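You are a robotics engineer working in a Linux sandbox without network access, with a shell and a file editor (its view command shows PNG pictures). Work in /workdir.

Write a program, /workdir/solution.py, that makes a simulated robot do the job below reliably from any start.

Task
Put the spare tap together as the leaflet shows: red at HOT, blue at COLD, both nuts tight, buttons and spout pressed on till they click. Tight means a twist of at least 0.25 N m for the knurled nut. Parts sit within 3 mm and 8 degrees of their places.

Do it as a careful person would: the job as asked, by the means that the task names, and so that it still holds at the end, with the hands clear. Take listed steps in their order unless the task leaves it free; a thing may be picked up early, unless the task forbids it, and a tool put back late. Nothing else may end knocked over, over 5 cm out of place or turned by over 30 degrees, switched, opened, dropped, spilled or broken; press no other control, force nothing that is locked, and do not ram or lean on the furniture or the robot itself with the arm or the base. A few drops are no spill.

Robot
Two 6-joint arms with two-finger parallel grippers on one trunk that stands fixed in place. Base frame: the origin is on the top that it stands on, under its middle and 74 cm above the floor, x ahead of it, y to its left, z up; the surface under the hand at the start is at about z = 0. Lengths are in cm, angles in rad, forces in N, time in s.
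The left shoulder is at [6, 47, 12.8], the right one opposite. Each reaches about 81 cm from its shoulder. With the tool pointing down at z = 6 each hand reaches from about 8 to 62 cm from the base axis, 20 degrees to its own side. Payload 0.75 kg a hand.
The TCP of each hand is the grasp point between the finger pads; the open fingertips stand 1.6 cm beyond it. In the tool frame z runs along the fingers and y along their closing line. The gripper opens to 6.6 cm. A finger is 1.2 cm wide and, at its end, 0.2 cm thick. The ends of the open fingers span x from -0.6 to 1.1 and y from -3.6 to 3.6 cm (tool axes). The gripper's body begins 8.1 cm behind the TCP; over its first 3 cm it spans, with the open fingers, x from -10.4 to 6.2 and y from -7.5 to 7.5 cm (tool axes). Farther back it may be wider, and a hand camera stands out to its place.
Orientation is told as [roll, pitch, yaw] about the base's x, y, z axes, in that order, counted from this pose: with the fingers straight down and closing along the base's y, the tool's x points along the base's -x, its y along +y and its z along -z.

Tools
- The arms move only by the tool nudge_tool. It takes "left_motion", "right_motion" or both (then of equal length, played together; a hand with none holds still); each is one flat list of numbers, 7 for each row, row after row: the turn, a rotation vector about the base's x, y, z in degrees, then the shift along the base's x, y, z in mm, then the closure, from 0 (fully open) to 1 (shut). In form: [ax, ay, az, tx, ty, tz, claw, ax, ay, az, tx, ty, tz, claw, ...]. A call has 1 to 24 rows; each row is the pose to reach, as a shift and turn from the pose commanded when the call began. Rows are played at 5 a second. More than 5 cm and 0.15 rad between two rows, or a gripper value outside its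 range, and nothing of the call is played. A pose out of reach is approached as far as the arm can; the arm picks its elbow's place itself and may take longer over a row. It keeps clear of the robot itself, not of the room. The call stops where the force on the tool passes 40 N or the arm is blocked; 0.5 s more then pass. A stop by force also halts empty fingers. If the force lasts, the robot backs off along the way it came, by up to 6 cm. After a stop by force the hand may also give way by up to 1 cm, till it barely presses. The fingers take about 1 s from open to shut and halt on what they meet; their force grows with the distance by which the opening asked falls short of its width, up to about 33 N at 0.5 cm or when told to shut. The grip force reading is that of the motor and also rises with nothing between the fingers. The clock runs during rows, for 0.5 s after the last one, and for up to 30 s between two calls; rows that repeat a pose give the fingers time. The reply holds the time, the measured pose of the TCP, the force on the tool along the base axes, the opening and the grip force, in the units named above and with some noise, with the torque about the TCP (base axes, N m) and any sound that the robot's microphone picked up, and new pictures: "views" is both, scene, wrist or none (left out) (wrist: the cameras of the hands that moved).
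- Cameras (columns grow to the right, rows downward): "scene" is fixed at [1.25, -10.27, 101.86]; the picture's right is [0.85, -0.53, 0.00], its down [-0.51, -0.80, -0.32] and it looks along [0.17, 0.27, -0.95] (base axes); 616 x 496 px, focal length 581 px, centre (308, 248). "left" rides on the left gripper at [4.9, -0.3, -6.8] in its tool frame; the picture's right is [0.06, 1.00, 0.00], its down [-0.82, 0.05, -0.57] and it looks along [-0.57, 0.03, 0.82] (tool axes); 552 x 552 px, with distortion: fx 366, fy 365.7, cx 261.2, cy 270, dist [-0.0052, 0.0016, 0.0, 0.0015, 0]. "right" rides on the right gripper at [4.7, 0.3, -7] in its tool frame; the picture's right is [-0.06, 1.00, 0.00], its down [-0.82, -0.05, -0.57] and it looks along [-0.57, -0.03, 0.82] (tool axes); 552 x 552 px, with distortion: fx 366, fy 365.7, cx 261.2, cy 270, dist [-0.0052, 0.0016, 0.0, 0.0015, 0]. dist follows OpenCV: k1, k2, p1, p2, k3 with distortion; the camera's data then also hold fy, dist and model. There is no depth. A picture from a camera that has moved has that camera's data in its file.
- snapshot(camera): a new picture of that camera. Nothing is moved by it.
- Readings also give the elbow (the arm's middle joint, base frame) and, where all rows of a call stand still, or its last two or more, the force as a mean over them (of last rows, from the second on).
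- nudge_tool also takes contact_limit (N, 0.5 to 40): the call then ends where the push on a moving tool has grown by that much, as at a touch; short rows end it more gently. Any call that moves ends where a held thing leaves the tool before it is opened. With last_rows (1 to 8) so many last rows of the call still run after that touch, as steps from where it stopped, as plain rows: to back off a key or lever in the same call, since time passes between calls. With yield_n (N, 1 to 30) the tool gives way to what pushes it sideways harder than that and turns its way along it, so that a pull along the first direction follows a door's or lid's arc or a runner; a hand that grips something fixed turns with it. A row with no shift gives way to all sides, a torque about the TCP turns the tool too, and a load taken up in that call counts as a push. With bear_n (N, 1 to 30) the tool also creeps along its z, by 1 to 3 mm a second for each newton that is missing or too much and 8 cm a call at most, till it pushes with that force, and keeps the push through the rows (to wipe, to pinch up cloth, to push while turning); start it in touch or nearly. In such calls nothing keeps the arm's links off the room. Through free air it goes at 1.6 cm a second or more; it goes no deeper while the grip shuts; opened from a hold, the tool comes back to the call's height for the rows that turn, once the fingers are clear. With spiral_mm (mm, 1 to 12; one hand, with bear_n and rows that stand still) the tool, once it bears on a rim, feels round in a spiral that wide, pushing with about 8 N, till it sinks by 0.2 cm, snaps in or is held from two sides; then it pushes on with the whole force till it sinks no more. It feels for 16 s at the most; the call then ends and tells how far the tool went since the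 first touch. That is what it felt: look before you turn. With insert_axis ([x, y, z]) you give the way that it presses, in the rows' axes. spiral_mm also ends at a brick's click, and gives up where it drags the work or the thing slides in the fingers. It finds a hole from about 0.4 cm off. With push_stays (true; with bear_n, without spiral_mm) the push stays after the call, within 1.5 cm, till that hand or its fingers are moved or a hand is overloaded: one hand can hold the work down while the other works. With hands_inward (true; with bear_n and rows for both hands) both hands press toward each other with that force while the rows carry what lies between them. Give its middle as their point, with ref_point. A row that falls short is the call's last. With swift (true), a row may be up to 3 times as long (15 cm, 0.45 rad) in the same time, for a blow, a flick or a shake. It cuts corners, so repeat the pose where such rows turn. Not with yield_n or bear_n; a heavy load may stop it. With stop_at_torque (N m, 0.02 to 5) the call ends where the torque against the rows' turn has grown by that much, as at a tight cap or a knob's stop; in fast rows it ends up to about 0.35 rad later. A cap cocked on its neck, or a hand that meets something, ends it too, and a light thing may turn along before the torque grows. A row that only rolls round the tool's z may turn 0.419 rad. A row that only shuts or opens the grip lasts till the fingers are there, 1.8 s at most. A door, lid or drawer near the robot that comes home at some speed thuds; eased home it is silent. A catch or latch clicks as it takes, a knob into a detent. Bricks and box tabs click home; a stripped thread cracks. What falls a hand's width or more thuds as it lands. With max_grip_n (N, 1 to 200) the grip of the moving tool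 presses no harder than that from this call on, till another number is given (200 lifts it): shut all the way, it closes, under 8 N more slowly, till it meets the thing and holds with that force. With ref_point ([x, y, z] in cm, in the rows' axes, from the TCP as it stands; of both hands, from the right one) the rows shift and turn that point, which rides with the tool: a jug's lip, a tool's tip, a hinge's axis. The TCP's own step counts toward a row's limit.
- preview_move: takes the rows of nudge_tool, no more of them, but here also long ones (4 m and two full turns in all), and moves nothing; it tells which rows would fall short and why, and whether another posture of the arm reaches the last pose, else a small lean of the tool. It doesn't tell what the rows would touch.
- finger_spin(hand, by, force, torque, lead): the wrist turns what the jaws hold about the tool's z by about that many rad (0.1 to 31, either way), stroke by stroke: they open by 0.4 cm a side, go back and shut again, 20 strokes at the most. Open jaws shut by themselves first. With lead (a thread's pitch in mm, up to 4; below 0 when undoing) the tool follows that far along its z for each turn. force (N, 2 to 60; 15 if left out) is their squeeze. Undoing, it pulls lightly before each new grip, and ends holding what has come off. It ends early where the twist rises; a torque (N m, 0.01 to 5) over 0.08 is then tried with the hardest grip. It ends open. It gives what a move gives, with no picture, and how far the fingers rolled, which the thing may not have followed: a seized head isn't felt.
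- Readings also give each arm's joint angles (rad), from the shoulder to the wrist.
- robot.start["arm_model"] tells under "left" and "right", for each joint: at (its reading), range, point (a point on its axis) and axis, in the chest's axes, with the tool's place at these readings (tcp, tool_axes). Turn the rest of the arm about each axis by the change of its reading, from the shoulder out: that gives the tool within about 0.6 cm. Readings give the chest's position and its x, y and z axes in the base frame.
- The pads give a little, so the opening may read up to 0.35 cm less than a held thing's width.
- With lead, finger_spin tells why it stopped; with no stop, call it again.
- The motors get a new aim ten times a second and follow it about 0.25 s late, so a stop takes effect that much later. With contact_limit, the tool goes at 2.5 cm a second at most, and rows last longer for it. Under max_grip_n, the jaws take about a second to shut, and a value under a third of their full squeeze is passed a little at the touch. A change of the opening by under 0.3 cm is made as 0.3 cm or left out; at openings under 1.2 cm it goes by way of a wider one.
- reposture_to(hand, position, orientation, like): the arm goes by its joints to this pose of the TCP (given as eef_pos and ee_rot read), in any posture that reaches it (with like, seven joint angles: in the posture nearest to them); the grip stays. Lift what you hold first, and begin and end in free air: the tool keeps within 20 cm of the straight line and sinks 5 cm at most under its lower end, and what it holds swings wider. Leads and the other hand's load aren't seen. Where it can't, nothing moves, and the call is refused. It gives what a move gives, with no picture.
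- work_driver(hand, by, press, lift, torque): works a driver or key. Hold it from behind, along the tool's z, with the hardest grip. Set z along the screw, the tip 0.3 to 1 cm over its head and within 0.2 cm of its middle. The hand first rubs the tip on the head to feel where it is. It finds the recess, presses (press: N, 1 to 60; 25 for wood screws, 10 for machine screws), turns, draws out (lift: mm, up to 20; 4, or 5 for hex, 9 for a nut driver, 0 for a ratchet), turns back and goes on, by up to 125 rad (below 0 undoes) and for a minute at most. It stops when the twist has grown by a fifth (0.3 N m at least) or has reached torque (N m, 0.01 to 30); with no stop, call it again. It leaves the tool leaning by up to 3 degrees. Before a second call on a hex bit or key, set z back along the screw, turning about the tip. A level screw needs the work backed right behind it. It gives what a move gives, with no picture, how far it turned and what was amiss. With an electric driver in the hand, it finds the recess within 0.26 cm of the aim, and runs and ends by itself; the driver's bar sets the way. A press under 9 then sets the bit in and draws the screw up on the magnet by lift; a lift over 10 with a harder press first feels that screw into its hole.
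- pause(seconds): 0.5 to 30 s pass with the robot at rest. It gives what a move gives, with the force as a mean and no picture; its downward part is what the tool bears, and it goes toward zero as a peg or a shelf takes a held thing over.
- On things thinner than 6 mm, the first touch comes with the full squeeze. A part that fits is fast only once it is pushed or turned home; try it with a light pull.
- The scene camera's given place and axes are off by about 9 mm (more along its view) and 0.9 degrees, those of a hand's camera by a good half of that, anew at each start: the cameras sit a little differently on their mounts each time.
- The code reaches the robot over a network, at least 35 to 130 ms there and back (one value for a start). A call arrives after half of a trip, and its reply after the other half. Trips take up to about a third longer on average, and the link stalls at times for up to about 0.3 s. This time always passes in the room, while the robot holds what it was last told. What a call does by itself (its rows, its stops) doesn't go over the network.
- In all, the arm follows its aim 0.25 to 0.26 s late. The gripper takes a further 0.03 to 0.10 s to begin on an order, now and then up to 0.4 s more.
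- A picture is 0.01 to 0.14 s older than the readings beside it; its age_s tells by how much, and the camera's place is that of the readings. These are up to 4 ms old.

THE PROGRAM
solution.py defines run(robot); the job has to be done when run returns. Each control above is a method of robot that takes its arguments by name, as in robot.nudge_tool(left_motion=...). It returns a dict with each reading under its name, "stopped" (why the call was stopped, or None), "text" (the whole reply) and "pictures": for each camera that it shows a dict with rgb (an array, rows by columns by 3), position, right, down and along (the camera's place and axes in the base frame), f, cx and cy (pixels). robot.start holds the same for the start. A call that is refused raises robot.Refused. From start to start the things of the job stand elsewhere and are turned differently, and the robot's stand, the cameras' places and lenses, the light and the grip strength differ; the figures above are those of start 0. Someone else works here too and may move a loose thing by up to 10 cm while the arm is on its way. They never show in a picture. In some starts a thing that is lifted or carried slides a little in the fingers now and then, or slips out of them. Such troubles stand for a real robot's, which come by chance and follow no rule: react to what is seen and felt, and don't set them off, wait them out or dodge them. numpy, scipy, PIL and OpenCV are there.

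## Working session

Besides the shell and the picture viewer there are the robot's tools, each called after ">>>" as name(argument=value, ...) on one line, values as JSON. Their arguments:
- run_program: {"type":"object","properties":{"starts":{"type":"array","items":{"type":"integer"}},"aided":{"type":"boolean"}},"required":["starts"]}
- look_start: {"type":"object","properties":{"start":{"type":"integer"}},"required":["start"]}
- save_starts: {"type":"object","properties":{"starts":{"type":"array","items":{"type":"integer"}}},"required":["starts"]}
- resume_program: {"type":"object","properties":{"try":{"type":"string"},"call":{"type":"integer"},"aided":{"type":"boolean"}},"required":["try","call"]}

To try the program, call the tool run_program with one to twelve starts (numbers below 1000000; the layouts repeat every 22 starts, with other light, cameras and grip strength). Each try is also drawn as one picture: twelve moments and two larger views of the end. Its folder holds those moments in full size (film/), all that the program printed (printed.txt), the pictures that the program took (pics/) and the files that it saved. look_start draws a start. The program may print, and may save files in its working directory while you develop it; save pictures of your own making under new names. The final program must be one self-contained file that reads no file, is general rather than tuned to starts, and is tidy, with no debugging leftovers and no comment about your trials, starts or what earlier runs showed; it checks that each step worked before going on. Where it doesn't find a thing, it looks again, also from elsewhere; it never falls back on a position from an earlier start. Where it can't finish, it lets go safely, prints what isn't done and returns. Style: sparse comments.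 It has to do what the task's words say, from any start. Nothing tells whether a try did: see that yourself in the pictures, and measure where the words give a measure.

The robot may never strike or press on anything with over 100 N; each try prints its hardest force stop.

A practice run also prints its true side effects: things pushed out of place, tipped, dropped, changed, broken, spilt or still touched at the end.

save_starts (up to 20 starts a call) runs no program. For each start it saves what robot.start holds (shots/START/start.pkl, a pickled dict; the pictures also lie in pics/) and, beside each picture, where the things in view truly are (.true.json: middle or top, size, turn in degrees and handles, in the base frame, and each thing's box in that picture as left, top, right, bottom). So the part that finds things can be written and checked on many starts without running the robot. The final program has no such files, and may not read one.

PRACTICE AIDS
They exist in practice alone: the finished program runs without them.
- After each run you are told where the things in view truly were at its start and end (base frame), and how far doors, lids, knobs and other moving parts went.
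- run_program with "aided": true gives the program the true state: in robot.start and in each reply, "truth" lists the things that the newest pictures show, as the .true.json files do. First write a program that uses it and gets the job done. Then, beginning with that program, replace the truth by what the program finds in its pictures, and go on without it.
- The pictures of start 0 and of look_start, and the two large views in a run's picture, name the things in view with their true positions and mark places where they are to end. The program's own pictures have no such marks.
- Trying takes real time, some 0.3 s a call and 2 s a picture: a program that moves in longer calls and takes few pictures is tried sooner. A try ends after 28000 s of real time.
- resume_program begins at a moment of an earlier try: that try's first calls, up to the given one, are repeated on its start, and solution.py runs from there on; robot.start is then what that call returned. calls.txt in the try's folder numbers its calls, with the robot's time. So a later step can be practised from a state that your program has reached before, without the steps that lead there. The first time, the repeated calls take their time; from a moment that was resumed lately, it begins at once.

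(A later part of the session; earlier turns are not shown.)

View /workdir/pics/m1.png

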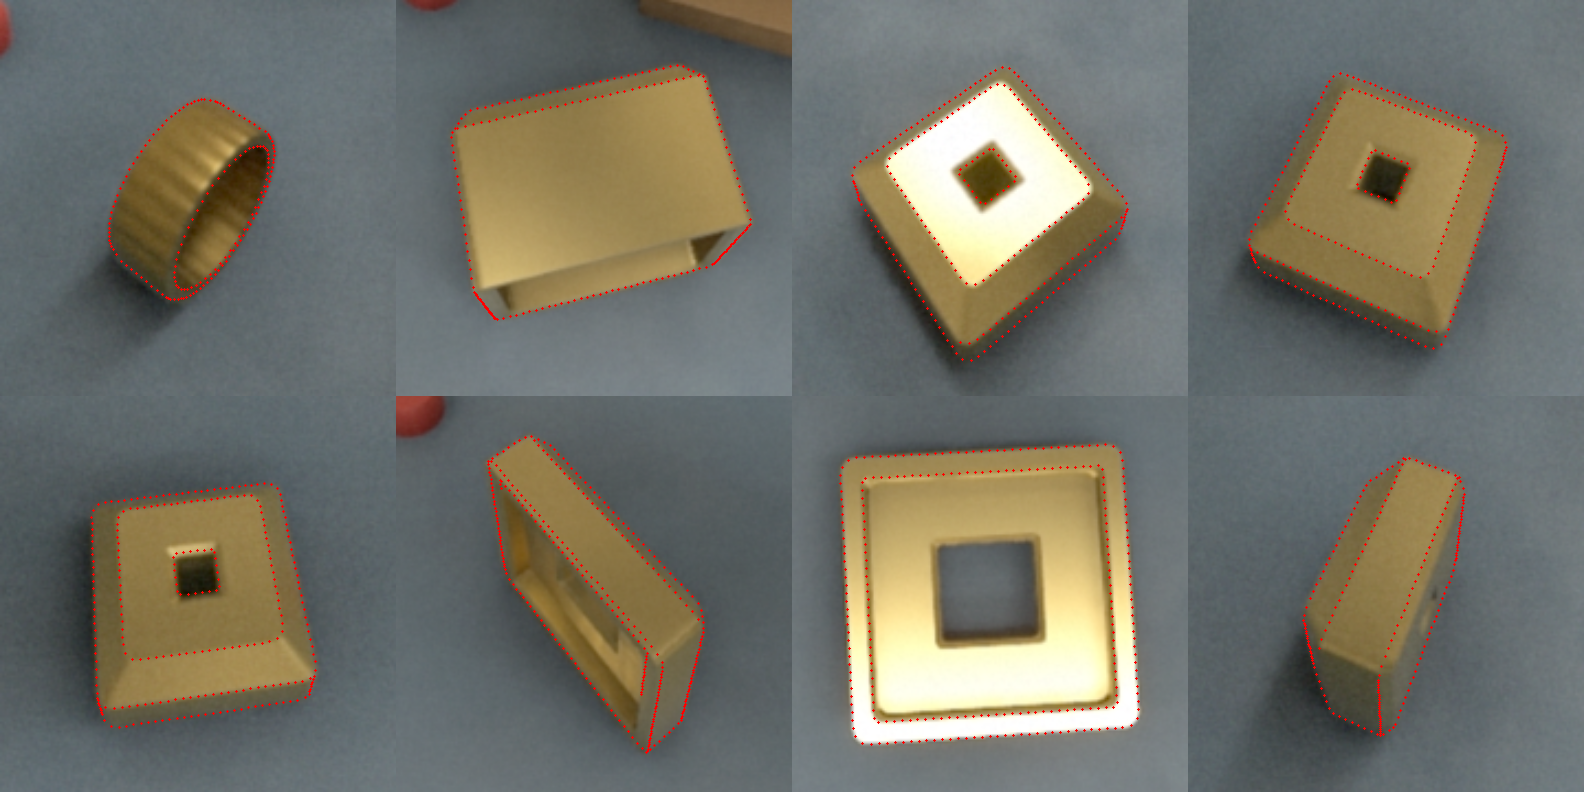

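```bash
cd /workdir; ls dev dev/src; wc -l dev/src/*; ls runs | tail -8; cat dev/build.py
```

```text
dev:
CK
N
an.py
ba.py
build.py
ck.py
cl.py
data1.py
deckobs.pkl
ed.py
exp2.py
explib.py
fit_spout.py
fit_stands.py
hc.py
hc2.py
hcal.py
hooks.py
hq.pkl
hq.py
hq2.py
hq3.py
hq4.py
hset.pkl
hset.py
hv.py
hv2.py
jl.py
kin.py
layouts.json
lg.sh
lib.py
mk.sh
mock.py
models_dev.py
mont.py
raw.sh
score.py
self.pkl
spout.pkl
src
src_017
src_019
src_020
src_021
src_022
st2.py
st3.py
stat.py
t1.py
t10.py
t11.py
t12.py
t13.py
t14.py
t2.py
t20.py
t21.py
t22.py
t23.py
t24.py
t25.py
t26.py
t27.py
t28.py
t29.py
t3.py
t30.py
t31.py
t32.py
t33.py
t4.py
t5.py
t6.py
t7.py
t8.py
t9.py
up.pkl
x_flip.py
x_nut.py
x_self.py
x_survey.py

dev/src:
a_geom.py
b_models.py
c_view.py
d_kin.py
e_arm.py
f_world.py
g_motion.py
h_plan.py
i_job.py
   205 dev/src/a_geom.py
   138 dev/src/b_models.py
   290 dev/src/c_view.py
    61 dev/src/d_kin.py
   328 dev/src/e_arm.py
   297 dev/src/f_world.py
   195 dev/src/g_motion.py
   173 dev/src/h_plan.py
   442 dev/src/i_job.py
  2129 total
022_start94
022_start95
023_start75
024_start88
025_start75
026_start96
026_start97
027_start8
import glob,sys,re
final='final' in sys.argv; extra=[a for a in sys.argv[1:] if a.endswith('.py')]
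out=''
for f in sorted(glob.glob('/workdir/dev/src/*.py')):
    out+=open(f).read()
    if f.endswith('a_geom.py') and not final: out+=open('/workdir/dev/hooks.py').read()
for e in extra: out+='\n\n'+open(e).read()
if final: out=''.join(l for l in out.splitlines(True) if not l.rstrip().endswith('#D'))
compile(out,'solution.py','exec'); open('/workdir/solution.py','w').write(out); print(len(out.splitlines()),'lines')
```

```bash
cd /workdir; cat dev/src/a_geom.py dev/src/b_models.py
```

```text
"""Assemble the spare tap. Lengths are in cm; poses are 4x4 matrices."""
import copy
import itertools
from contextlib import suppress

import cv2
import numpy as np
from scipy.linalg import block_diag
from scipy.sparse.csgraph import dijkstra
from scipy.spatial.transform import Rotation

norm = np.linalg.norm
rad = np.radians
EX, EY, EZ = np.eye(3)


# ---------------------------------------------------------------- geometry

def unit(v):
    return v / (norm(v, axis=-1, keepdims=True) + 1e-12)


def rot(v):
    x, y, z = v
    a = np.sqrt(x * x + y * y + z * z) + 1e-12
    k = np.array([[0, -z, y], [z, 0, -x], [-y, x, 0]]) / a
    return np.eye(3) + np.sin(a) * k + (1 - np.cos(a)) * k @ k


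def rotvec(R):
    return Rotation.from_matrix(R[:3, :3]).as_rotvec()


def pose(p=(0, 0, 0), R=None):
    T = np.eye(4)
    T[:3, 3] = p
    if R is not None:
        T[:3, :3] = R
    return T


def turn(axis, degrees):
    return pose(R=rot(axis * rad(degrees)))


def inv(T):
    return pose(-T[:3, :3].T @ T[:3, 3], T[:3, :3].T)


def apply(T, p):
    return np.asarray(p) @ T[:3, :3].T + T[:3, 3]


def twist(x):
    return pose(x[:3], rot(x[3:]))


def untwist(T):
    return np.r_[T[:3, 3], rotvec(T)]


def shifted(T, d):
    return pose(T[:3, 3] + d, T[:3, :3])


def blend(A, B, s):
    return pose(A[:3, 3] * (1 - s) + B[:3, 3] * s, rot(rotvec(B[:3, :3] @ A[:3, :3].T) * s) @ A[:3, :3])


def distance(A, B):
    return norm(A[:3, 3] - B[:3, 3])


def angle(A, B):
    return np.degrees(np.arccos(np.clip((np.sum(A[:3, :3] * B[:3, :3]) - 1) / 2, -1, 1)))


def tilt(T):
    return np.degrees(np.arccos(np.clip(T[2, 2], -1, 1)))


def heading(T):
    return np.degrees(np.arctan2(T[1, 0] - T[0, 1], T[0, 0] + T[1, 1]))


def standing(x, y, yaw=0.0, z=0.0):
    return pose((x, y, z), rot(EZ * rad(yaw)))


def adjoint(T):
    """Maps a small twist in T's own frame to the frame that T is given in."""
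    A = np.zeros((6, 6))
    A[:3, :3] = A[3:, 3:] = T[:3, :3]
    A[:3, 3:] = np.cross(T[:3, 3], T[:3, :3].T).T
    return A


def thin_out(points, cell):
    return points[np.unique(np.round(points / cell), axis=0, return_index=True)[1]]


def spread(shift, degrees, T=None):
    """Covariance of a twist with these deviations; with T they are along the base's axes, for a twist of T."""
    cov = np.diag(np.r_[np.broadcast_to(shift, 3), rad(np.broadcast_to(degrees, 3))] ** 2)
    A = np.eye(6) if T is None else adjoint(pose(R=T[:3, :3].T))
    return A @ cov @ A.T


# ------------------------------------------------------------ solid models

TABLE, BRASS, WHITE, RED, BLUE, WOOD, DARK, HOLE = range(8)


def circle(r, z, n=28):
    a = (np.arange(n) + 0.5) * 2 * np.pi / n
    return np.c_[1.004 * r * np.cos(a), 1.004 * r * np.sin(a), np.full(n, z)]


def rect(hx, hy, z, r=0.0):
    steps = (0.0, 45.0, 90.0) if r else (0.0,)
    return np.array([[sx * (hx - r) + r * np.cos(rad(90 * k + a)), sy * (hy - r) + r * np.sin(rad(90 * k + a)), z]
                     for k, (sx, sy) in enumerate(((1, 1), (-1, 1), (-1, -1), (1, -1))) for a in steps])


class Model:
    """Convex pieces for ray casting and collisions, and points along their edges for fitting."""

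    def __init__(self, spacing=0.2):
        self.spacing = spacing
        self.pieces, self.edges, self.holes = [], [], []

    def loft(self, rings, material, at=(0, 0, 0), convex=True, fitted=True, creases=()):
        """Add a solid through these rings of points. The rings named as creases show as lines from near by."""
        V = np.array(rings, float) + at
        nxt = np.roll(V, -1, 1)
        side = unit(np.cross(nxt[1:] - V[:-1], V[1:] - nxt[:-1]) * np.sign(
            np.cross(V[0] - V[0].mean(0), nxt[0] - V[0]).sum(0) @ (V[1].mean(0) - V[0].mean(0))))
        cap = unit(np.cross(V - V.mean(1, keepdims=True), nxt - V).sum(1))
        cap *= np.sign(cap[0] @ (V[1].mean(0) - V[0].mean(0)))
        for a, b in [(0, len(V) - 1)] if convex else [(k, k + 1) for k in range(len(V) - 1)]:
            pts = V[a:b + 1].reshape(-1, 3)
            n = np.vstack([side[a:b].reshape(-1, 3), -cap[a], cap[b]])
            centre = pts.mean(0)
            self.pieces.append((n, (pts @ n.T).max(0), material, centre, norm(pts - centre, axis=1).max(), pts))
        if fitted:
            faces = np.concatenate([np.broadcast_to(-cap[0], V[:1].shape), side, np.broadcast_to(cap[-1], V[:1].shape)])
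            for k in range(len(V)):
                self._edge(V[k], nxt[k], faces[k], faces[k + 1], material, k in creases)
            self._edge(V[:-1], V[1:], np.roll(side, 1, 1), side, material, False)
        return self

    def box(self, lo, hi, material, fitted=True):
        c, h = (np.array(lo) + hi) / 2, (np.array(hi) - lo) / 2
        return self.loft([rect(h[0], h[1], -h[2]), rect(h[0], h[1], h[2])], material, c, fitted=fitted, creases=(1,))

    def hole(self, ring, up=1.0):
        n = np.broadcast_to(EZ * up, ring.shape)
        a, b = ring, np.roll(ring, -1, 0)
        self._edge(a, b, n, unit(np.cross(EZ, b - a)), HOLE, False)
        self.holes += [ring] * (up > 0)
        return self

    def _edge(self, a, b, n1, n2, material, sharp):
        rows = np.concatenate([a, b, n1, n2], -1).reshape(-1, 12)
        self.edges.append(np.c_[rows, np.tile((material, sharp), (len(rows), 1))])

    def done(self):
        E = np.vstack(self.edges)
        length = norm(E[:, 3:6] - E[:, :3], axis=1)
        count = np.maximum(1, np.round(length / self.spacing)).astype(int)
        self.edge_of = i = np.repeat(np.arange(len(E)), count)
        self.share = np.concatenate([(np.arange(c) + 0.5) / c for c in count])[:, None]
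        self.points = E[i, :3] * (1 - self.share) + E[i, 3:6] * self.share
        self.tangent = unit(E[i, 3:6] - E[i, :3])
        self.n1, self.n2, self.material = E[i, 6:9], E[i, 9:12], E[i, 12].astype(int)
        self.length, self.sharp = (length / count)[i], E[i, 13] > 0
        self.corners = np.vstack([p[5] for p in self.pieces])
        self.centre = (self.corners.min(0) + self.corners.max(0)) / 2
        self.radius = norm(self.corners - self.centre, axis=1).max()
        self.probes = np.vstack([0.75 * p[5][::1 + len(p[5]) // 24] + 0.25 * p[3] for p in self.pieces])
        self.skin = thin_out(self.points, 0.6)
        return self

    def cast(self, origin, rays):
        """Distance and material of the first hit of each unit ray."""
        depth, material = np.full(len(rays), np.inf), np.zeros(len(rays), int)
        for n, d, mat, centre, radius, _ in self.pieces:
            c = centre - origin
            i = np.flatnonzero(c @ c - np.maximum(rays @ c, 0) ** 2 < radius ** 2)
            if len(i):
                slope = rays[i] @ n.T + 1e-12
                t = (d - n @ origin) / slope
                enter = np.where(slope < 0, t, -np.inf).max(1)
                hit = (enter < np.where(slope > 0, t, np.inf).min(1)) & (enter > 0) & (enter < depth[i])
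                depth[i[hit]], material[i[hit]] = enter[hit], mat
        return depth, material

    def clearance(self, points, limit=3.0):
        """Roughly the distance of each point from the model, up to the limit."""
        out = np.full(len(points), float(limit))
        for n, d, _, centre, radius, _ in self.pieces:
            i = np.flatnonzero(((points - centre) ** 2).sum(1) < (radius + limit) ** 2)
            if len(i):
                out[i] = np.minimum(out[i], (points[i] @ n.T - d).max(1))
        return out


DECK_TOP, SEAT_SPACING = 4.0, 10.0
SPOUT_WEIGHT, SPOUT_BALANCE = 4.5, (-1.6, 0, 6.0)
FULL_GAP = 6.6
PINCH = np.array([0.35, 0.0, 1.25])  # where the fingertips meet a part, in the tool frame


def deck_model():
    m = Model(0.35).loft([rect(4.5, 14.5, 2.3, 0.15), rect(4.5, 14.5, 3.9, 0.15), rect(4.4, 14.4, DECK_TOP, 0.1)], WHITE)
    for side in (-1, 0, 1):
        at = (0, side * SEAT_SPACING, DECK_TOP)
        m.loft([rect(2.2, 2.2, 0, 0.24), rect(2.2, 2.2, 0.42, 0.24), rect(2.12, 2.12, 0.5, 0.16)], BRASS, at)
        if side:
            m.loft([circle(1.55, 0.5), circle(1.55, 2.13), circle(1.44, 2.24)], BRASS, at)
            m.box((-4.5, 13.5 * side - 1, 0), (4.5, 13.5 * side + 1, 2.3), WOOD, fitted=False)
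            m.box((-1.1, 15.6 * side - 1.1, 0), (1.1, 15.6 * side + 1.1, 0.3), WHITE, fitted=False)
        else:
            m.loft([rect(0.87, 0.87, 0.5), rect(0.87, 0.87, 3.48), rect(0.67, 0.67, 3.68)], BRASS, at)
    return m


def leaflet_model():
    side = [(-9.6, 0.1), (-9.3, 0.1), (4.8, 26.3), (4.5, 26.3)]
    m = Model(0.8).loft([[(y, -x, z) for y, z in side] for x in (-21.1, 21.1)], WHITE)
    return m.box((-9.3, -21.1, 0), (9.6, 21.1, 0.3), WHITE, fitted=False)


def spout_stand_model():
    m = Model(0.3).box((-4, -6.25, 0), (4, 6.25, 1.4), WOOD)
    for y in (-2.75, 2.75):  # the peg is at one of these two places
        m.box((-0.8, y - 0.8, 1.4), (0.8, y + 0.8, 3.3), WOOD, fitted=False)
    return m


def cartridge_model(colour):
    m = Model(0.15).loft([circle(1.04, 0), circle(1.04, 1.7)], colour, creases=(1,))
    m.box((-1.44, -0.24, 1.1), (1.44, 0.24, 1.72), BRASS)
    m.loft([circle(0.65, 1.7, 16), circle(0.65, 3.07, 16)], BRASS)
    m.box((-0.38, -0.38, 3.07), (0.38, 0.38, 5.3), BRASS)
    return m.loft([circle(0.31, 5.3, 12), circle(0.31, 6.08, 12), circle(0.21, 6.25, 12)], BRASS, creases=(2,))


def slab_model(half, height, bevel, inset, taper=()):
    rings = [rect(half - by, half - by, z, 0.25) for by, z in taper or [(0, 0)]]
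    rings += [rect(half, half, height - bevel, 0.25), rect(half - inset, half - inset, height, 0.22)]
    return Model(0.15).loft(rings, BRASS, creases=range(len(rings)))


def disc_model(colour, *profile):
    return Model(0.15).loft([circle(radius, z) for radius, z in profile], colour, creases=(len(profile) - 1,))


def spout_model():
    m = Model(0.25).loft([rect(2.02, 2.02, 0, 0.2), rect(2.02, 2.02, 8.4, 0.2)], BRASS, creases=(0,))
    cap = [(2.04, 8.25, 0.2), (2.19, 8.4, 0.25), (2.19, 9.53, 0.25), (1.87, 9.97, 0.1)]
    m.loft([rect(half, half, z, r) for half, z, r in cap], BRASS, creases=(2, 3))
    outer = [(-1.9, 8.26), (-3.7, 9.61), (-5.6, 10.41), (-7.6, 10.63), (-9.5, 10.21), (-11.0, 9.26), (-12.15, 7.91)]
    inner = [(-1.9, 5.6), (-3.8, 7.76), (-5.6, 8.8), (-7.4, 9.17), (-9.0, 8.9), (-10.3, 8.14), (-11.11, 7.21)]
    w = 1.48
    m.loft([[(a, w, b), (a, -w, b), (c, -w, d), (c, w, d)] for (a, b), (c, d) in zip(outer, inner)], BRASS, convex=False)
    return m.loft([circle(0.65, 6.6, 8), circle(0.65, 7.7, 8)], DARK, (-10.7, 0, 0), fitted=False)


def finger_model(gap, root=-5.6):
    m = Model(0.15)
    for side in (1, -1):
        rings = []
        for z in (root, 1.6):
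            t = (1.6 - z) / 4.1
            x0, x1, y0, y1 = -0.13 - 1.485 * t, 0.87 + 0.81 * t, gap / 2 + 0.415 * t, gap / 2 + 0.16 + 1.82 * t
            rings.append([(x1, side * y1, z), (x0, side * y1, z), (x0, side * y0, z), (x1, side * y0, z)])
        m.loft(rings, DARK)
    m.done()
    m.n1[m.points[:, 2] < -2.2] = 0  # only the tapered ends are fitted
    return m


def block(lo, hi, cell=1.6):
    """Points that fill a box."""
    axes = [np.linspace(a, b, 2 + int((b - a) / cell)) for a, b in zip(lo, hi)]
    return np.stack(np.meshgrid(*axes), -1).reshape(-1, 3)


PALM = np.vstack([block((-3, -7.5, -11.1), (3, 7.5, -8.1), 2.2), block((-11.2, -2.4, -13.5), (-6, 2.4, -8.1), 2.8),
                  block((3, -1, -8.5), (6.2, 1, -6.0), 2.6), block((-3.5, -3.5, -22), (3.5, 3.5, -14), 4.1)])


def hand_points(gap):
    tips = block((0, 0, -1), (1, 1, 1), 0.6)
    points = []
    for z in (1.6, 1.0, 0.2, -1.0, -2.5, -4.0, -6.0):
        t = (1.6 - max(z, -4.0)) / 4.1
        x = -0.13 - 1.485 * t + tips[:, 0] * (1 + 2.3 * t + (z < -3))
        y = np.sign(tips[:, 2] + 0.01) * (gap / 2 + 0.415 * t + np.round(tips[:, 1]) * (0.16 + 1.4 * t))
        points.append(np.unique(np.c_[x, y, np.full(len(x), z)], axis=0))
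    return np.vstack(points + [PALM])


OPEN_HAND = hand_points(FULL_GAP)


class Kind:
    """A sort of thing: its shape, how many there are, and the turn about z that leaves it looking the same."""

    def __init__(self, name, model, colour, count=1, symmetry=0, loose=True):
        self.name, self.model, self.colour = name, model.done(), colour
        self.count, self.symmetry, self.loose = count, symmetry, loose
        self.size = norm(model.corners[:, :2], axis=1).max()

    def resting(self, R):
        """The pose with that orientation in which it stands on the table, its middle over the origin."""
        middle = R[:3, :3] @ self.model.centre
        return shifted(R, -np.r_[middle[:2], apply(R, self.model.corners)[:, 2].min()])

    def variants(self, T, step=30):
        """The poses in which it looks the same."""
        return [T @ turn(EZ, yaw) for yaw in range(0, 360, self.symmetry or step)]


DECK = Kind("deck", deck_model(), WHITE, symmetry=180, loose=False)
LEAFLET = Kind("leaflet", leaflet_model(), WHITE, symmetry=360, loose=False)
SPOUT_STAND = Kind("spout stand", spout_stand_model(), WOOD, symmetry=180, loose=False)
CARTRIDGE_STAND = Kind("cartridge stand", Model(0.3).box((-5, -2.2, 0), (5, 2.2, 1.4), WOOD), WOOD, symmetry=180, loose=False)
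RED_CARTRIDGE = Kind("red cartridge", cartridge_model(RED), RED, symmetry=180)
BLUE_CARTRIDGE = Kind("blue cartridge", cartridge_model(BLUE), BLUE, symmetry=180)
NUT = Kind("nut", disc_model(BRASS, (1.86, 0), (1.94, 0.1), (1.94, 1.39), (1.87, 1.6))
           .hole(circle(0.8, 1.6)).hole(circle(1.65, 0), -1), BRASS, 2)
COVER = Kind("cover", slab_model(2.6, 3.3, 0.4, 0.3).hole(circle(0.755, 3.3)).hole(rect(2.3, 2.3, 0), -1), BRASS, 2, 90)
HANDLE = Kind("handle", slab_model(2.2, 2.1, 0.2, 0.2, [(0.6, 0), (0, 0.68)])
              .hole(rect(0.445, 0.445, 2.1)).hole(rect(0.445, 0.445, 0), -1), BRASS, 2, 90)
RED_BUTTON = Kind("red button", disc_model(RED, (0.99, 0), (0.99, 0.91), (0.87, 1.17)), RED)
BLUE_BUTTON = Kind("blue button", disc_model(BLUE, (0.99, 0), (0.99, 0.91), (0.87, 1.17)), BLUE)
FLANGE = Kind("flange", slab_model(2.7, 1.3, 0.31, 0.3).hole(rect(0.968, 0.968, 1.3))
              .hole(rect(2.3, 2.3, 0), -1).hole(rect(0.968, 0.968, 0.55), -1), BRASS, 1, 90)
SPOUT = Kind("spout", spout_model(), BRASS, symmetry=360)
CARTRIDGES, BUTTONS = (RED_CARTRIDGE, BLUE_CARTRIDGE), (RED_BUTTON, BLUE_BUTTON)
ON_TABLE = (*CARTRIDGES, NUT, COVER, HANDLE, *BUTTONS, FLANGE, SPOUT, SPOUT_STAND, CARTRIDGE_STAND)
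```

```bash
cd /workdir; cat dev/src/c_view.py
```

```text
# ------------------------------------------------------------------ vision

def ramp(x, lo, hi):
    return np.clip((x - lo) / (hi - lo), 0, 1)


def table_colour(rgb, known=None):
    """The table's tint in this picture. It is the bluest of the large surfaces."""
    r, g, b = np.log(cv2.blur(rgb.astype(np.float32), (5, 5))[::4, ::4].reshape(-1, 3) + 6).T
    tint = np.c_[(r + g) / 2 - b, r - g]
    if known is None:
        return np.median(tint[tint[:, 0] < np.percentile(tint[:, 0], 3) + 0.1], 0)
    plain = norm(tint - known, axis=1) < 0.1
    return (known + np.median(tint[plain], 0)) / 2 if plain.mean() > 0.12 else known


class View:
    """A picture with its lens, and maps of how much each pixel looks like each material."""

    def __init__(self, picture, balance):
        self.f, self.fy = picture["f"], picture.get("fy", picture["f"])
        self.cx, self.cy = picture["cx"], picture["cy"]
        self.dist = np.array(picture.get("dist", np.zeros(5)), float)
        u, _, vt = np.linalg.svd(np.array([picture["right"], picture["down"], picture["along"]], float).T)
        self.told = pose(picture["position"], u @ vt)
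        self.rgb = cv2.GaussianBlur(picture["rgb"].astype(np.float32), (0, 0), 0.7)
        self.height, self.width = self.rgb.shape[:2]
        r, g, b = np.moveaxis(np.log(self.rgb + 6), 2, 0)
        self.yellow = (r + g) / 2 - b - balance[0]
        self.red = r - g - balance[1]
        self.light = (r + g + b) / 3
        self.maps = np.dstack([self.yellow, self.red, self.light]).astype(np.float32)
        self.blocked = np.zeros(self.rgb.shape[:2], np.float32)
        warm = self.red - 0.3 * self.yellow
        self.looks = {
            TABLE: ramp(np.abs(self.yellow), 0.14, 0.08) * ramp(np.abs(self.red), 0.12, 0.07),
            BRASS: ramp(self.yellow, 0.36, 0.54) * ramp(warm, 0.17, 0.12),
            WOOD: ramp(self.yellow, 0.42, 0.52) * ramp(warm, 0.13, 0.18) * ramp(warm, 0.42, 0.3),
            RED: ramp(warm, 0.3, 0.5),
            BLUE: ramp(-self.yellow, 0.1, 0.25),
        }
        plain = self.light[self.looks[TABLE] > 0.5]
        level = np.median(plain) if len(plain) > 2000 else np.median(self.light) - 0.3
        self.looks[WHITE] = (ramp(self.yellow, 0.14, 0.22) * ramp(self.yellow, 0.55, 0.45) * ramp(warm, 0.25, 0.2)
                             * ramp(self.light - level, -0.1, 0.15))

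    def _distortion(self, x, y):
        k1, k2, p1, p2, k3 = self.dist
        r2 = np.minimum(x * x + y * y, 3)
        k = r2 * (k1 + r2 * (k2 + r2 * k3))
        return x * k + 2 * p1 * x * y + p2 * (r2 + 2 * x * x), y * k + p1 * (r2 + 2 * y * y) + 2 * p2 * x * y

    def project(self, P):
        z = np.maximum(P[..., 2], 0.5)
        x, y = P[..., 0] / z, P[..., 1] / z
        dx, dy = self._distortion(np.clip(x, -2, 2), np.clip(y, -2, 2))
        return np.stack([(x + dx) * self.f + self.cx, (y + dy) * self.fy + self.cy], -1)

    def rays(self, uv):
        x, y = (uv[..., 0] - self.cx) / self.f, (uv[..., 1] - self.cy) / self.fy
        dx, dy = self._distortion(x, y)
        return unit(np.stack([x - dx, y - dy, np.ones_like(x)], -1))

    def inside(self, uv, margin=3):
        return (uv > margin).all(-1) & (uv[..., 0] < self.width - 1 - margin) & (uv[..., 1] < self.height - 1 - margin)

    def sample(self, image, uv):
        flat = uv.reshape(len(uv), -1, 2).astype(np.float32)
        out = cv2.remap(image, flat[..., 0], flat[..., 1], cv2.INTER_LINEAR, borderMode=cv2.BORDER_REPLICATE)
        return out.reshape(uv.shape[:-1] + image.shape[2:])

    def outlines(self, model, T):
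        """Picture polygons of a model's pieces, the farthest first, then of its holes."""
        shapes = []
        for piece in sorted(model.pieces, key=lambda p: -norm(apply(T, p[3]))):
            P = apply(T, piece[5])
            if P[:, 2].min() < 1 < P[:, 2].max():
                a, b = P[P[:, 2] >= 1][:, None], P[P[:, 2] < 1][None]
                P = np.vstack([a[:, 0], (a + (b - a) * (a[..., 2:] - 1) / (a[..., 2:] - b[..., 2:])).reshape(-1, 3)])
            if P[:, 2].min() > 0.9:
                shapes.append((cv2.convexHull(self.project(P).astype(np.float32))[:, 0], piece[2]))
        eye = inv(T)[:3, 3]
        return shapes + [(self.project(apply(T, ring)), HOLE) for ring in model.holes if eye[2] > ring[0, 2]]

    def mask(self, model, T, grow=0):
        out = np.zeros((self.height, self.width), np.uint8)
        for polygon, _ in self.outlines(model, T):
            corners = np.round(polygon * 8).astype(np.int32)
            cv2.fillConvexPoly(out, corners, 1, shift=3)
            if grow:
                cv2.polylines(out, [corners], True, 1, 2 * grow, shift=3)
        return out

    def agreement(self, model, T, others):
        """The share of a model that is in plain sight, and the share of that where the table shows instead."""
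        P = apply(T, model.probes)
        uv = self.project(P)
        clear = self.inside(uv) & (P[:, 2] > 1.5) & (self.sample(self.blocked, uv) < 0.01)
        if clear.any():
            clear &= cast(others, unit(P))[0] > model.cast(inv(T)[:3, 3], unit(P) @ T[:3, :3])[0] - 0.1
        return clear.mean(), self.sample(self.looks[TABLE], uv)[clear].sum() / max(clear.sum(), 1)


class Evidence:
    """Coarse maps of what speaks for or against each material, where the picture is not yet accounted for."""

    def __init__(self, view, unexplained, step):
        self.view, self.step, self.pad = view, step, 40

        def coarse(image):
            small = cv2.resize(image.astype(np.float32), None, fx=1 / step, fy=1 / step, interpolation=cv2.INTER_AREA)
            return cv2.copyMakeBorder(small, *[self.pad] * 4, cv2.BORDER_CONSTANT)

        self.of = {m: coarse(view.looks[m] * unexplained) for m in (BRASS, WHITE, RED, BLUE, WOOD)}
        table, total = coarse(view.looks[TABLE] * (view.blocked < 0.01)), sum(self.of.values())
        self.inner = {m: 1.4 * e - 0.4 * total - 2 * table for m, e in self.of.items()}
        self.inner[HOLE] = 0.3 * table - 0.5 * self.of[BRASS]

    def match(self, model, T, colour, slide):
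        """Best gain of a model's silhouette within so many pixels of its place, and its offset there."""
        shapes = [((p + 0.5) / self.step - 0.5 + self.pad, m) for p, m in self.view.outlines(model, T)]
        if not shapes:
            return -np.inf, np.zeros(2)
        r = min(int(slide / self.step) + 1, self.pad - 1)
        points, size = np.vstack([p for p, _ in shapes]), np.array(self.inner[HOLE].shape[::-1])
        lo = np.clip(np.floor(points.min(0)) - 3, r, size - r - 1).astype(int)
        hi = np.clip(np.ceil(points.max(0)) + 3, lo + 1, size - r).astype(int)
        label = np.zeros((hi - lo)[::-1], np.uint8)
        for polygon, material in shapes:
            inset = polygon - 0.35 * unit(polygon - polygon.mean(0))
            cv2.fillConvexPoly(label, np.round((inset - lo) * 8).astype(np.int32), material, shift=3)
        window = np.s_[lo[1] - r:hi[1] + r, lo[0] - r:hi[0] + r]
        ring = (cv2.dilate(label, np.ones((5, 5))) > 0) & (label == 0)
        layers = [(self.inner[m], label == m) for m in {m for _, m in shapes} if m in self.inner]
        gain = sum(cv2.matchTemplate(e[window], t.astype(np.float32), cv2.TM_CCORR)
                   for e, t in layers + [(-0.6 * self.of[colour], ring)])
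        _, best, _, at = cv2.minMaxLoc(gain)
        return best * self.step ** 2, (np.array(at) - r) * self.step


def cast(bodies, rays):
    """First hit of camera rays among (model, pose in the camera) pairs."""
    depth, material = np.full(len(rays), np.inf), np.zeros(len(rays), int)
    for model, T in bodies:
        c = apply(T, model.centre)
        if len(rays) and c @ c - max((rays @ c).max(), 0) ** 2 < model.radius ** 2:
            d, m = model.cast(inv(T)[:3, 3], rays @ T[:3, :3])
            material = np.where(d < depth, m, material)
            depth = np.minimum(d, depth)
    return depth, material


def contrast(maps, inner, outer):
    """A value that falls from 1 to 0 where the inner material gives way to the outer one."""
    yellow, red, light = np.moveaxis(maps, -1, 0)
    if inner == outer or inner == HOLE:
        return light * (-2.0 if inner == HOLE else 2.0)
    if RED in (inner, outer):
        value, first = ramp(red - 0.3 * np.maximum(yellow - 0.4, 0), *((0.15, 0.8) if BRASS not in (inner, outer) else (0.4, 0.9))), RED
    elif DARK in (inner, outer):
        value, first = -1.2 * light, DARK
    elif BLUE in (inner, outer):
        value, first = ramp(-yellow, *((0.08, 0.45) if TABLE in (inner, outer) else (-0.6, 0.4))), BLUE
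    elif TABLE in (inner, outer):
        value, first = -ramp(yellow, 0.08, 0.6 if WHITE not in (inner, outer) else 0.4), TABLE
    elif WHITE in (inner, outer):
        value, first = -ramp(yellow, 0.5, 1.0), WHITE
    else:
        value, first = ramp(red - 0.35 * yellow, 0.0, 0.25), WOOD
    return value if inner == first else -value


def fall(value):
    return 0.5 * (value[:, :-4] + value[:, 1:-3] - value[:, 3:-1] - value[:, 4:])


class Outline:
    """The visible edge points of a posed model, and what the picture shows across them."""

    def __init__(self, view, model, T, others=(), reach=8, inner_edges=True, detail=0):
        P = apply(T, model.points)
        eye = inv(T)[:3, 3] - model.points
        f1, f2 = (model.n1 * eye).sum(1), (model.n2 * eye).sum(1)
        hole = model.material == HOLE
        close = reach < 20 and norm(apply(T, model.centre)) < detail
        rim = (f1 > 0.25 * norm(eye, axis=1)) & ((f2 > 0) | close | (not detail))
        crease = close & model.sharp & (np.minimum(f1, f2) > 0.15 * norm(eye, axis=1))
        i = np.flatnonzero(np.where(hole, rim, (f1 * f2 < 0) | crease) & (P[:, 2] > 1.5))
        uv = view.project(P[i])
        along = view.project(P[i] + 0.01 * model.tangent[i] @ T[:3, :3].T) - uv
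        normal = unit(along[:, ::-1] * [1, -1])
        outward = np.where(hole[i, None], -model.n2[i], model.n1[i] / np.abs(f1[i, None]) + model.n2[i] / np.abs(f2[i, None]))
        normal *= np.sign(((view.project(P[i] + 0.01 * unit(outward) @ T[:3, :3].T) - uv) * normal).sum(1))[:, None]
        weight = np.minimum(norm(along, axis=1) * 100 * model.length[i] / 6, 1)
        keep = view.inside(uv)
        i, uv, normal, weight = i[keep], uv[keep], normal[keep], weight[keep]
        own = norm(P[i], axis=1)
        bodies = [(model, T), *others]
        rays = unit(P[i]) if len(i) else P[i]
        ahead = np.minimum(cast(bodies[:1], rays)[0], cast(others, rays)[0] + 0.4 * close)
        behind, outer = cast(bodies, view.rays(uv + 2.5 * normal))
        inner = model.material[i]
        keep = (ahead > own - 0.12) & ((behind > own + 0.05) | (inner == HOLE) | ((outer != inner) & (behind > own - 0.3)))
        if detail:  # anything may show through a hole
            inner, outer = np.where(hole[i], BRASS, inner), np.where(hole[i], BRASS, np.where(crease[i], inner, outer))
            keep |= (hole | crease)[i] & (ahead > own - 0.12)
        if not (inner_edges or close):
            keep &= inner != outer
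        self.in_picture = weight[keep].sum()
        if keep.any():
            keep &= view.sample(view.blocked, uv) < 0.01
        self.index, self.uv, self.normal = i[keep], uv[keep], normal[keep]
        self.inner, self.outer = inner[keep], outer[keep]
        self.close, self.main = close, close | (self.inner != self.outer)
        self.weight = weight[keep] * np.where(self.main, 1, 0.3)
        self.view, self.points, self.reach = view, model.points[self.index], reach
        if len(self.index):
            self._scan()

    def _scan(self):
        steps = np.arange(-self.reach - 2, self.reach + 3)
        at = self.uv[:, None] + steps[:, None] * self.normal[:, None]
        maps, rgb = self.view.sample(self.view.maps, at), self.view.sample(self.view.rgb, at)
        value = np.zeros(at.shape[:2])
        for a, b in set(zip(self.inner, self.outer)):
            k = (self.inner == a) & (self.outer == b)
            value[k] = contrast(maps[k], a, b)
        same = (self.inner == self.outer)[:, None]
        self.score = np.clip(np.where(same, np.abs(fall(value)), fall(value)), 0, 1)
        if self.close:  # brass mirrors what is around it, so any change of shade may be its edge
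            shade = np.minimum(norm(fall(maps) * [1.5, 1.5, 3.0], axis=2), 0.6)
            shiny = ((self.inner == BRASS) & ~np.isin(self.outer, (RED, BLUE)))[:, None]
            self.score = np.where(same, shade, np.maximum(self.score, shade * shiny))
        self.score[self.view.sample(self.view.blocked, at[:, 2:-2]) > 0.01] = 0
        self.slope = norm(rgb[:, 2:] - rgb[:, :-2], axis=2)
        self.steps = steps[2:-2]

    def match(self, expected, sigma):
        """Offset and strength of the likeliest edge near the expected offsets."""
        rows = np.arange(len(expected))
        k = (self.score * (0.02 + np.exp(-0.5 * ((self.steps - expected[:, None]) / sigma) ** 2))).argmax(1)
        strength = self.score[rows, k]
        near = np.clip(k[:, None] + [0, 1, 2], 1, self.slope.shape[1] - 2)
        j = near[rows, self.slope[rows[:, None], near].argmax(1)]
        a, b, c = (self.slope[rows, j + d] for d in (-1, 0, 1))
        peak = (b >= a) & (b >= c)
        fine = np.clip(0.5 * (a - c) / np.minimum(a - 2 * b + c, -1e-6), -0.5, 0.5)
        return np.where(peak, j - 1 + fine, k) - self.reach, ramp(strength, 0.06, 0.4) * np.where(peak, 1, 0.4)

    def offsets(self, T):
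        """How far each point has moved along its normal at pose T, and the derivative by a twist."""
        P = apply(T, self.points)
        n = self.normal * self.view.f / P[:, 2:]
        g = np.c_[n, -(n * P[:, :2]).sum(1) / P[:, 2]] @ T[:3, :3]
        return ((self.view.project(P) - self.uv) * self.normal).sum(1), np.c_[g, np.cross(self.points, g)]


class Fit:
    """A model's pose in a picture; info is what the picture tells about a twist in the model's frame."""

    def __init__(self, T, info=None, pull=None, quality=0.0, amount=0.0, seen=0.0):
        self.T, self.quality, self.amount, self.seen = T, quality, amount, seen
        self.info = np.zeros((6, 6)) if info is None else info
        self.pull = np.zeros(6) if pull is None else pull


def fit(view, model, T, cov, others=(), reaches=(12, 5, 3), start=None, detail=0):
    """Refine the pose T, known up to the covariance cov, from the model's edges; its creases count when nearer than detail."""
    prior, T0, T = np.linalg.inv(cov), T, T if start is None else start
    for reach in reaches:
        line = Outline(view, model, T, others, reach, reach < 6, detail)
        if len(line.index) < 6:
            return Fit(T0)
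        for sigma in np.geomspace(max(reach * 0.7, 2), max(reach * 0.2, 1.2), 4):
            offset, J = line.offsets(T)
            found, strength = line.match(offset, sigma)
            scale = max(sigma * 0.5, 0.6)
            x, away = np.zeros(6), untwist(inv(T0) @ T)
            for _ in range(3):
                error = found - offset - J @ x
                w = line.weight * strength / (1 + (error / scale) ** 2) ** 1.5 / (1.5 * scale) ** 2
                H = J.T @ (J * w[:, None])
                x = np.linalg.solve(H + prior, J.T @ (w * (found - offset)) - prior @ away)
            T = T @ twist(x)
    error = found - line.offsets(T)[0]
    good = line.weight * strength * (np.abs(error) < 1.05 + 0.022 * view.f / apply(T, line.points)[:, 2])
    return Fit(T, H, J.T @ (w * error), good[line.main].sum() / (line.weight[line.main].sum() + 1), good.sum(),
               line.weight.sum() / (line.in_picture + 1e-6))
```

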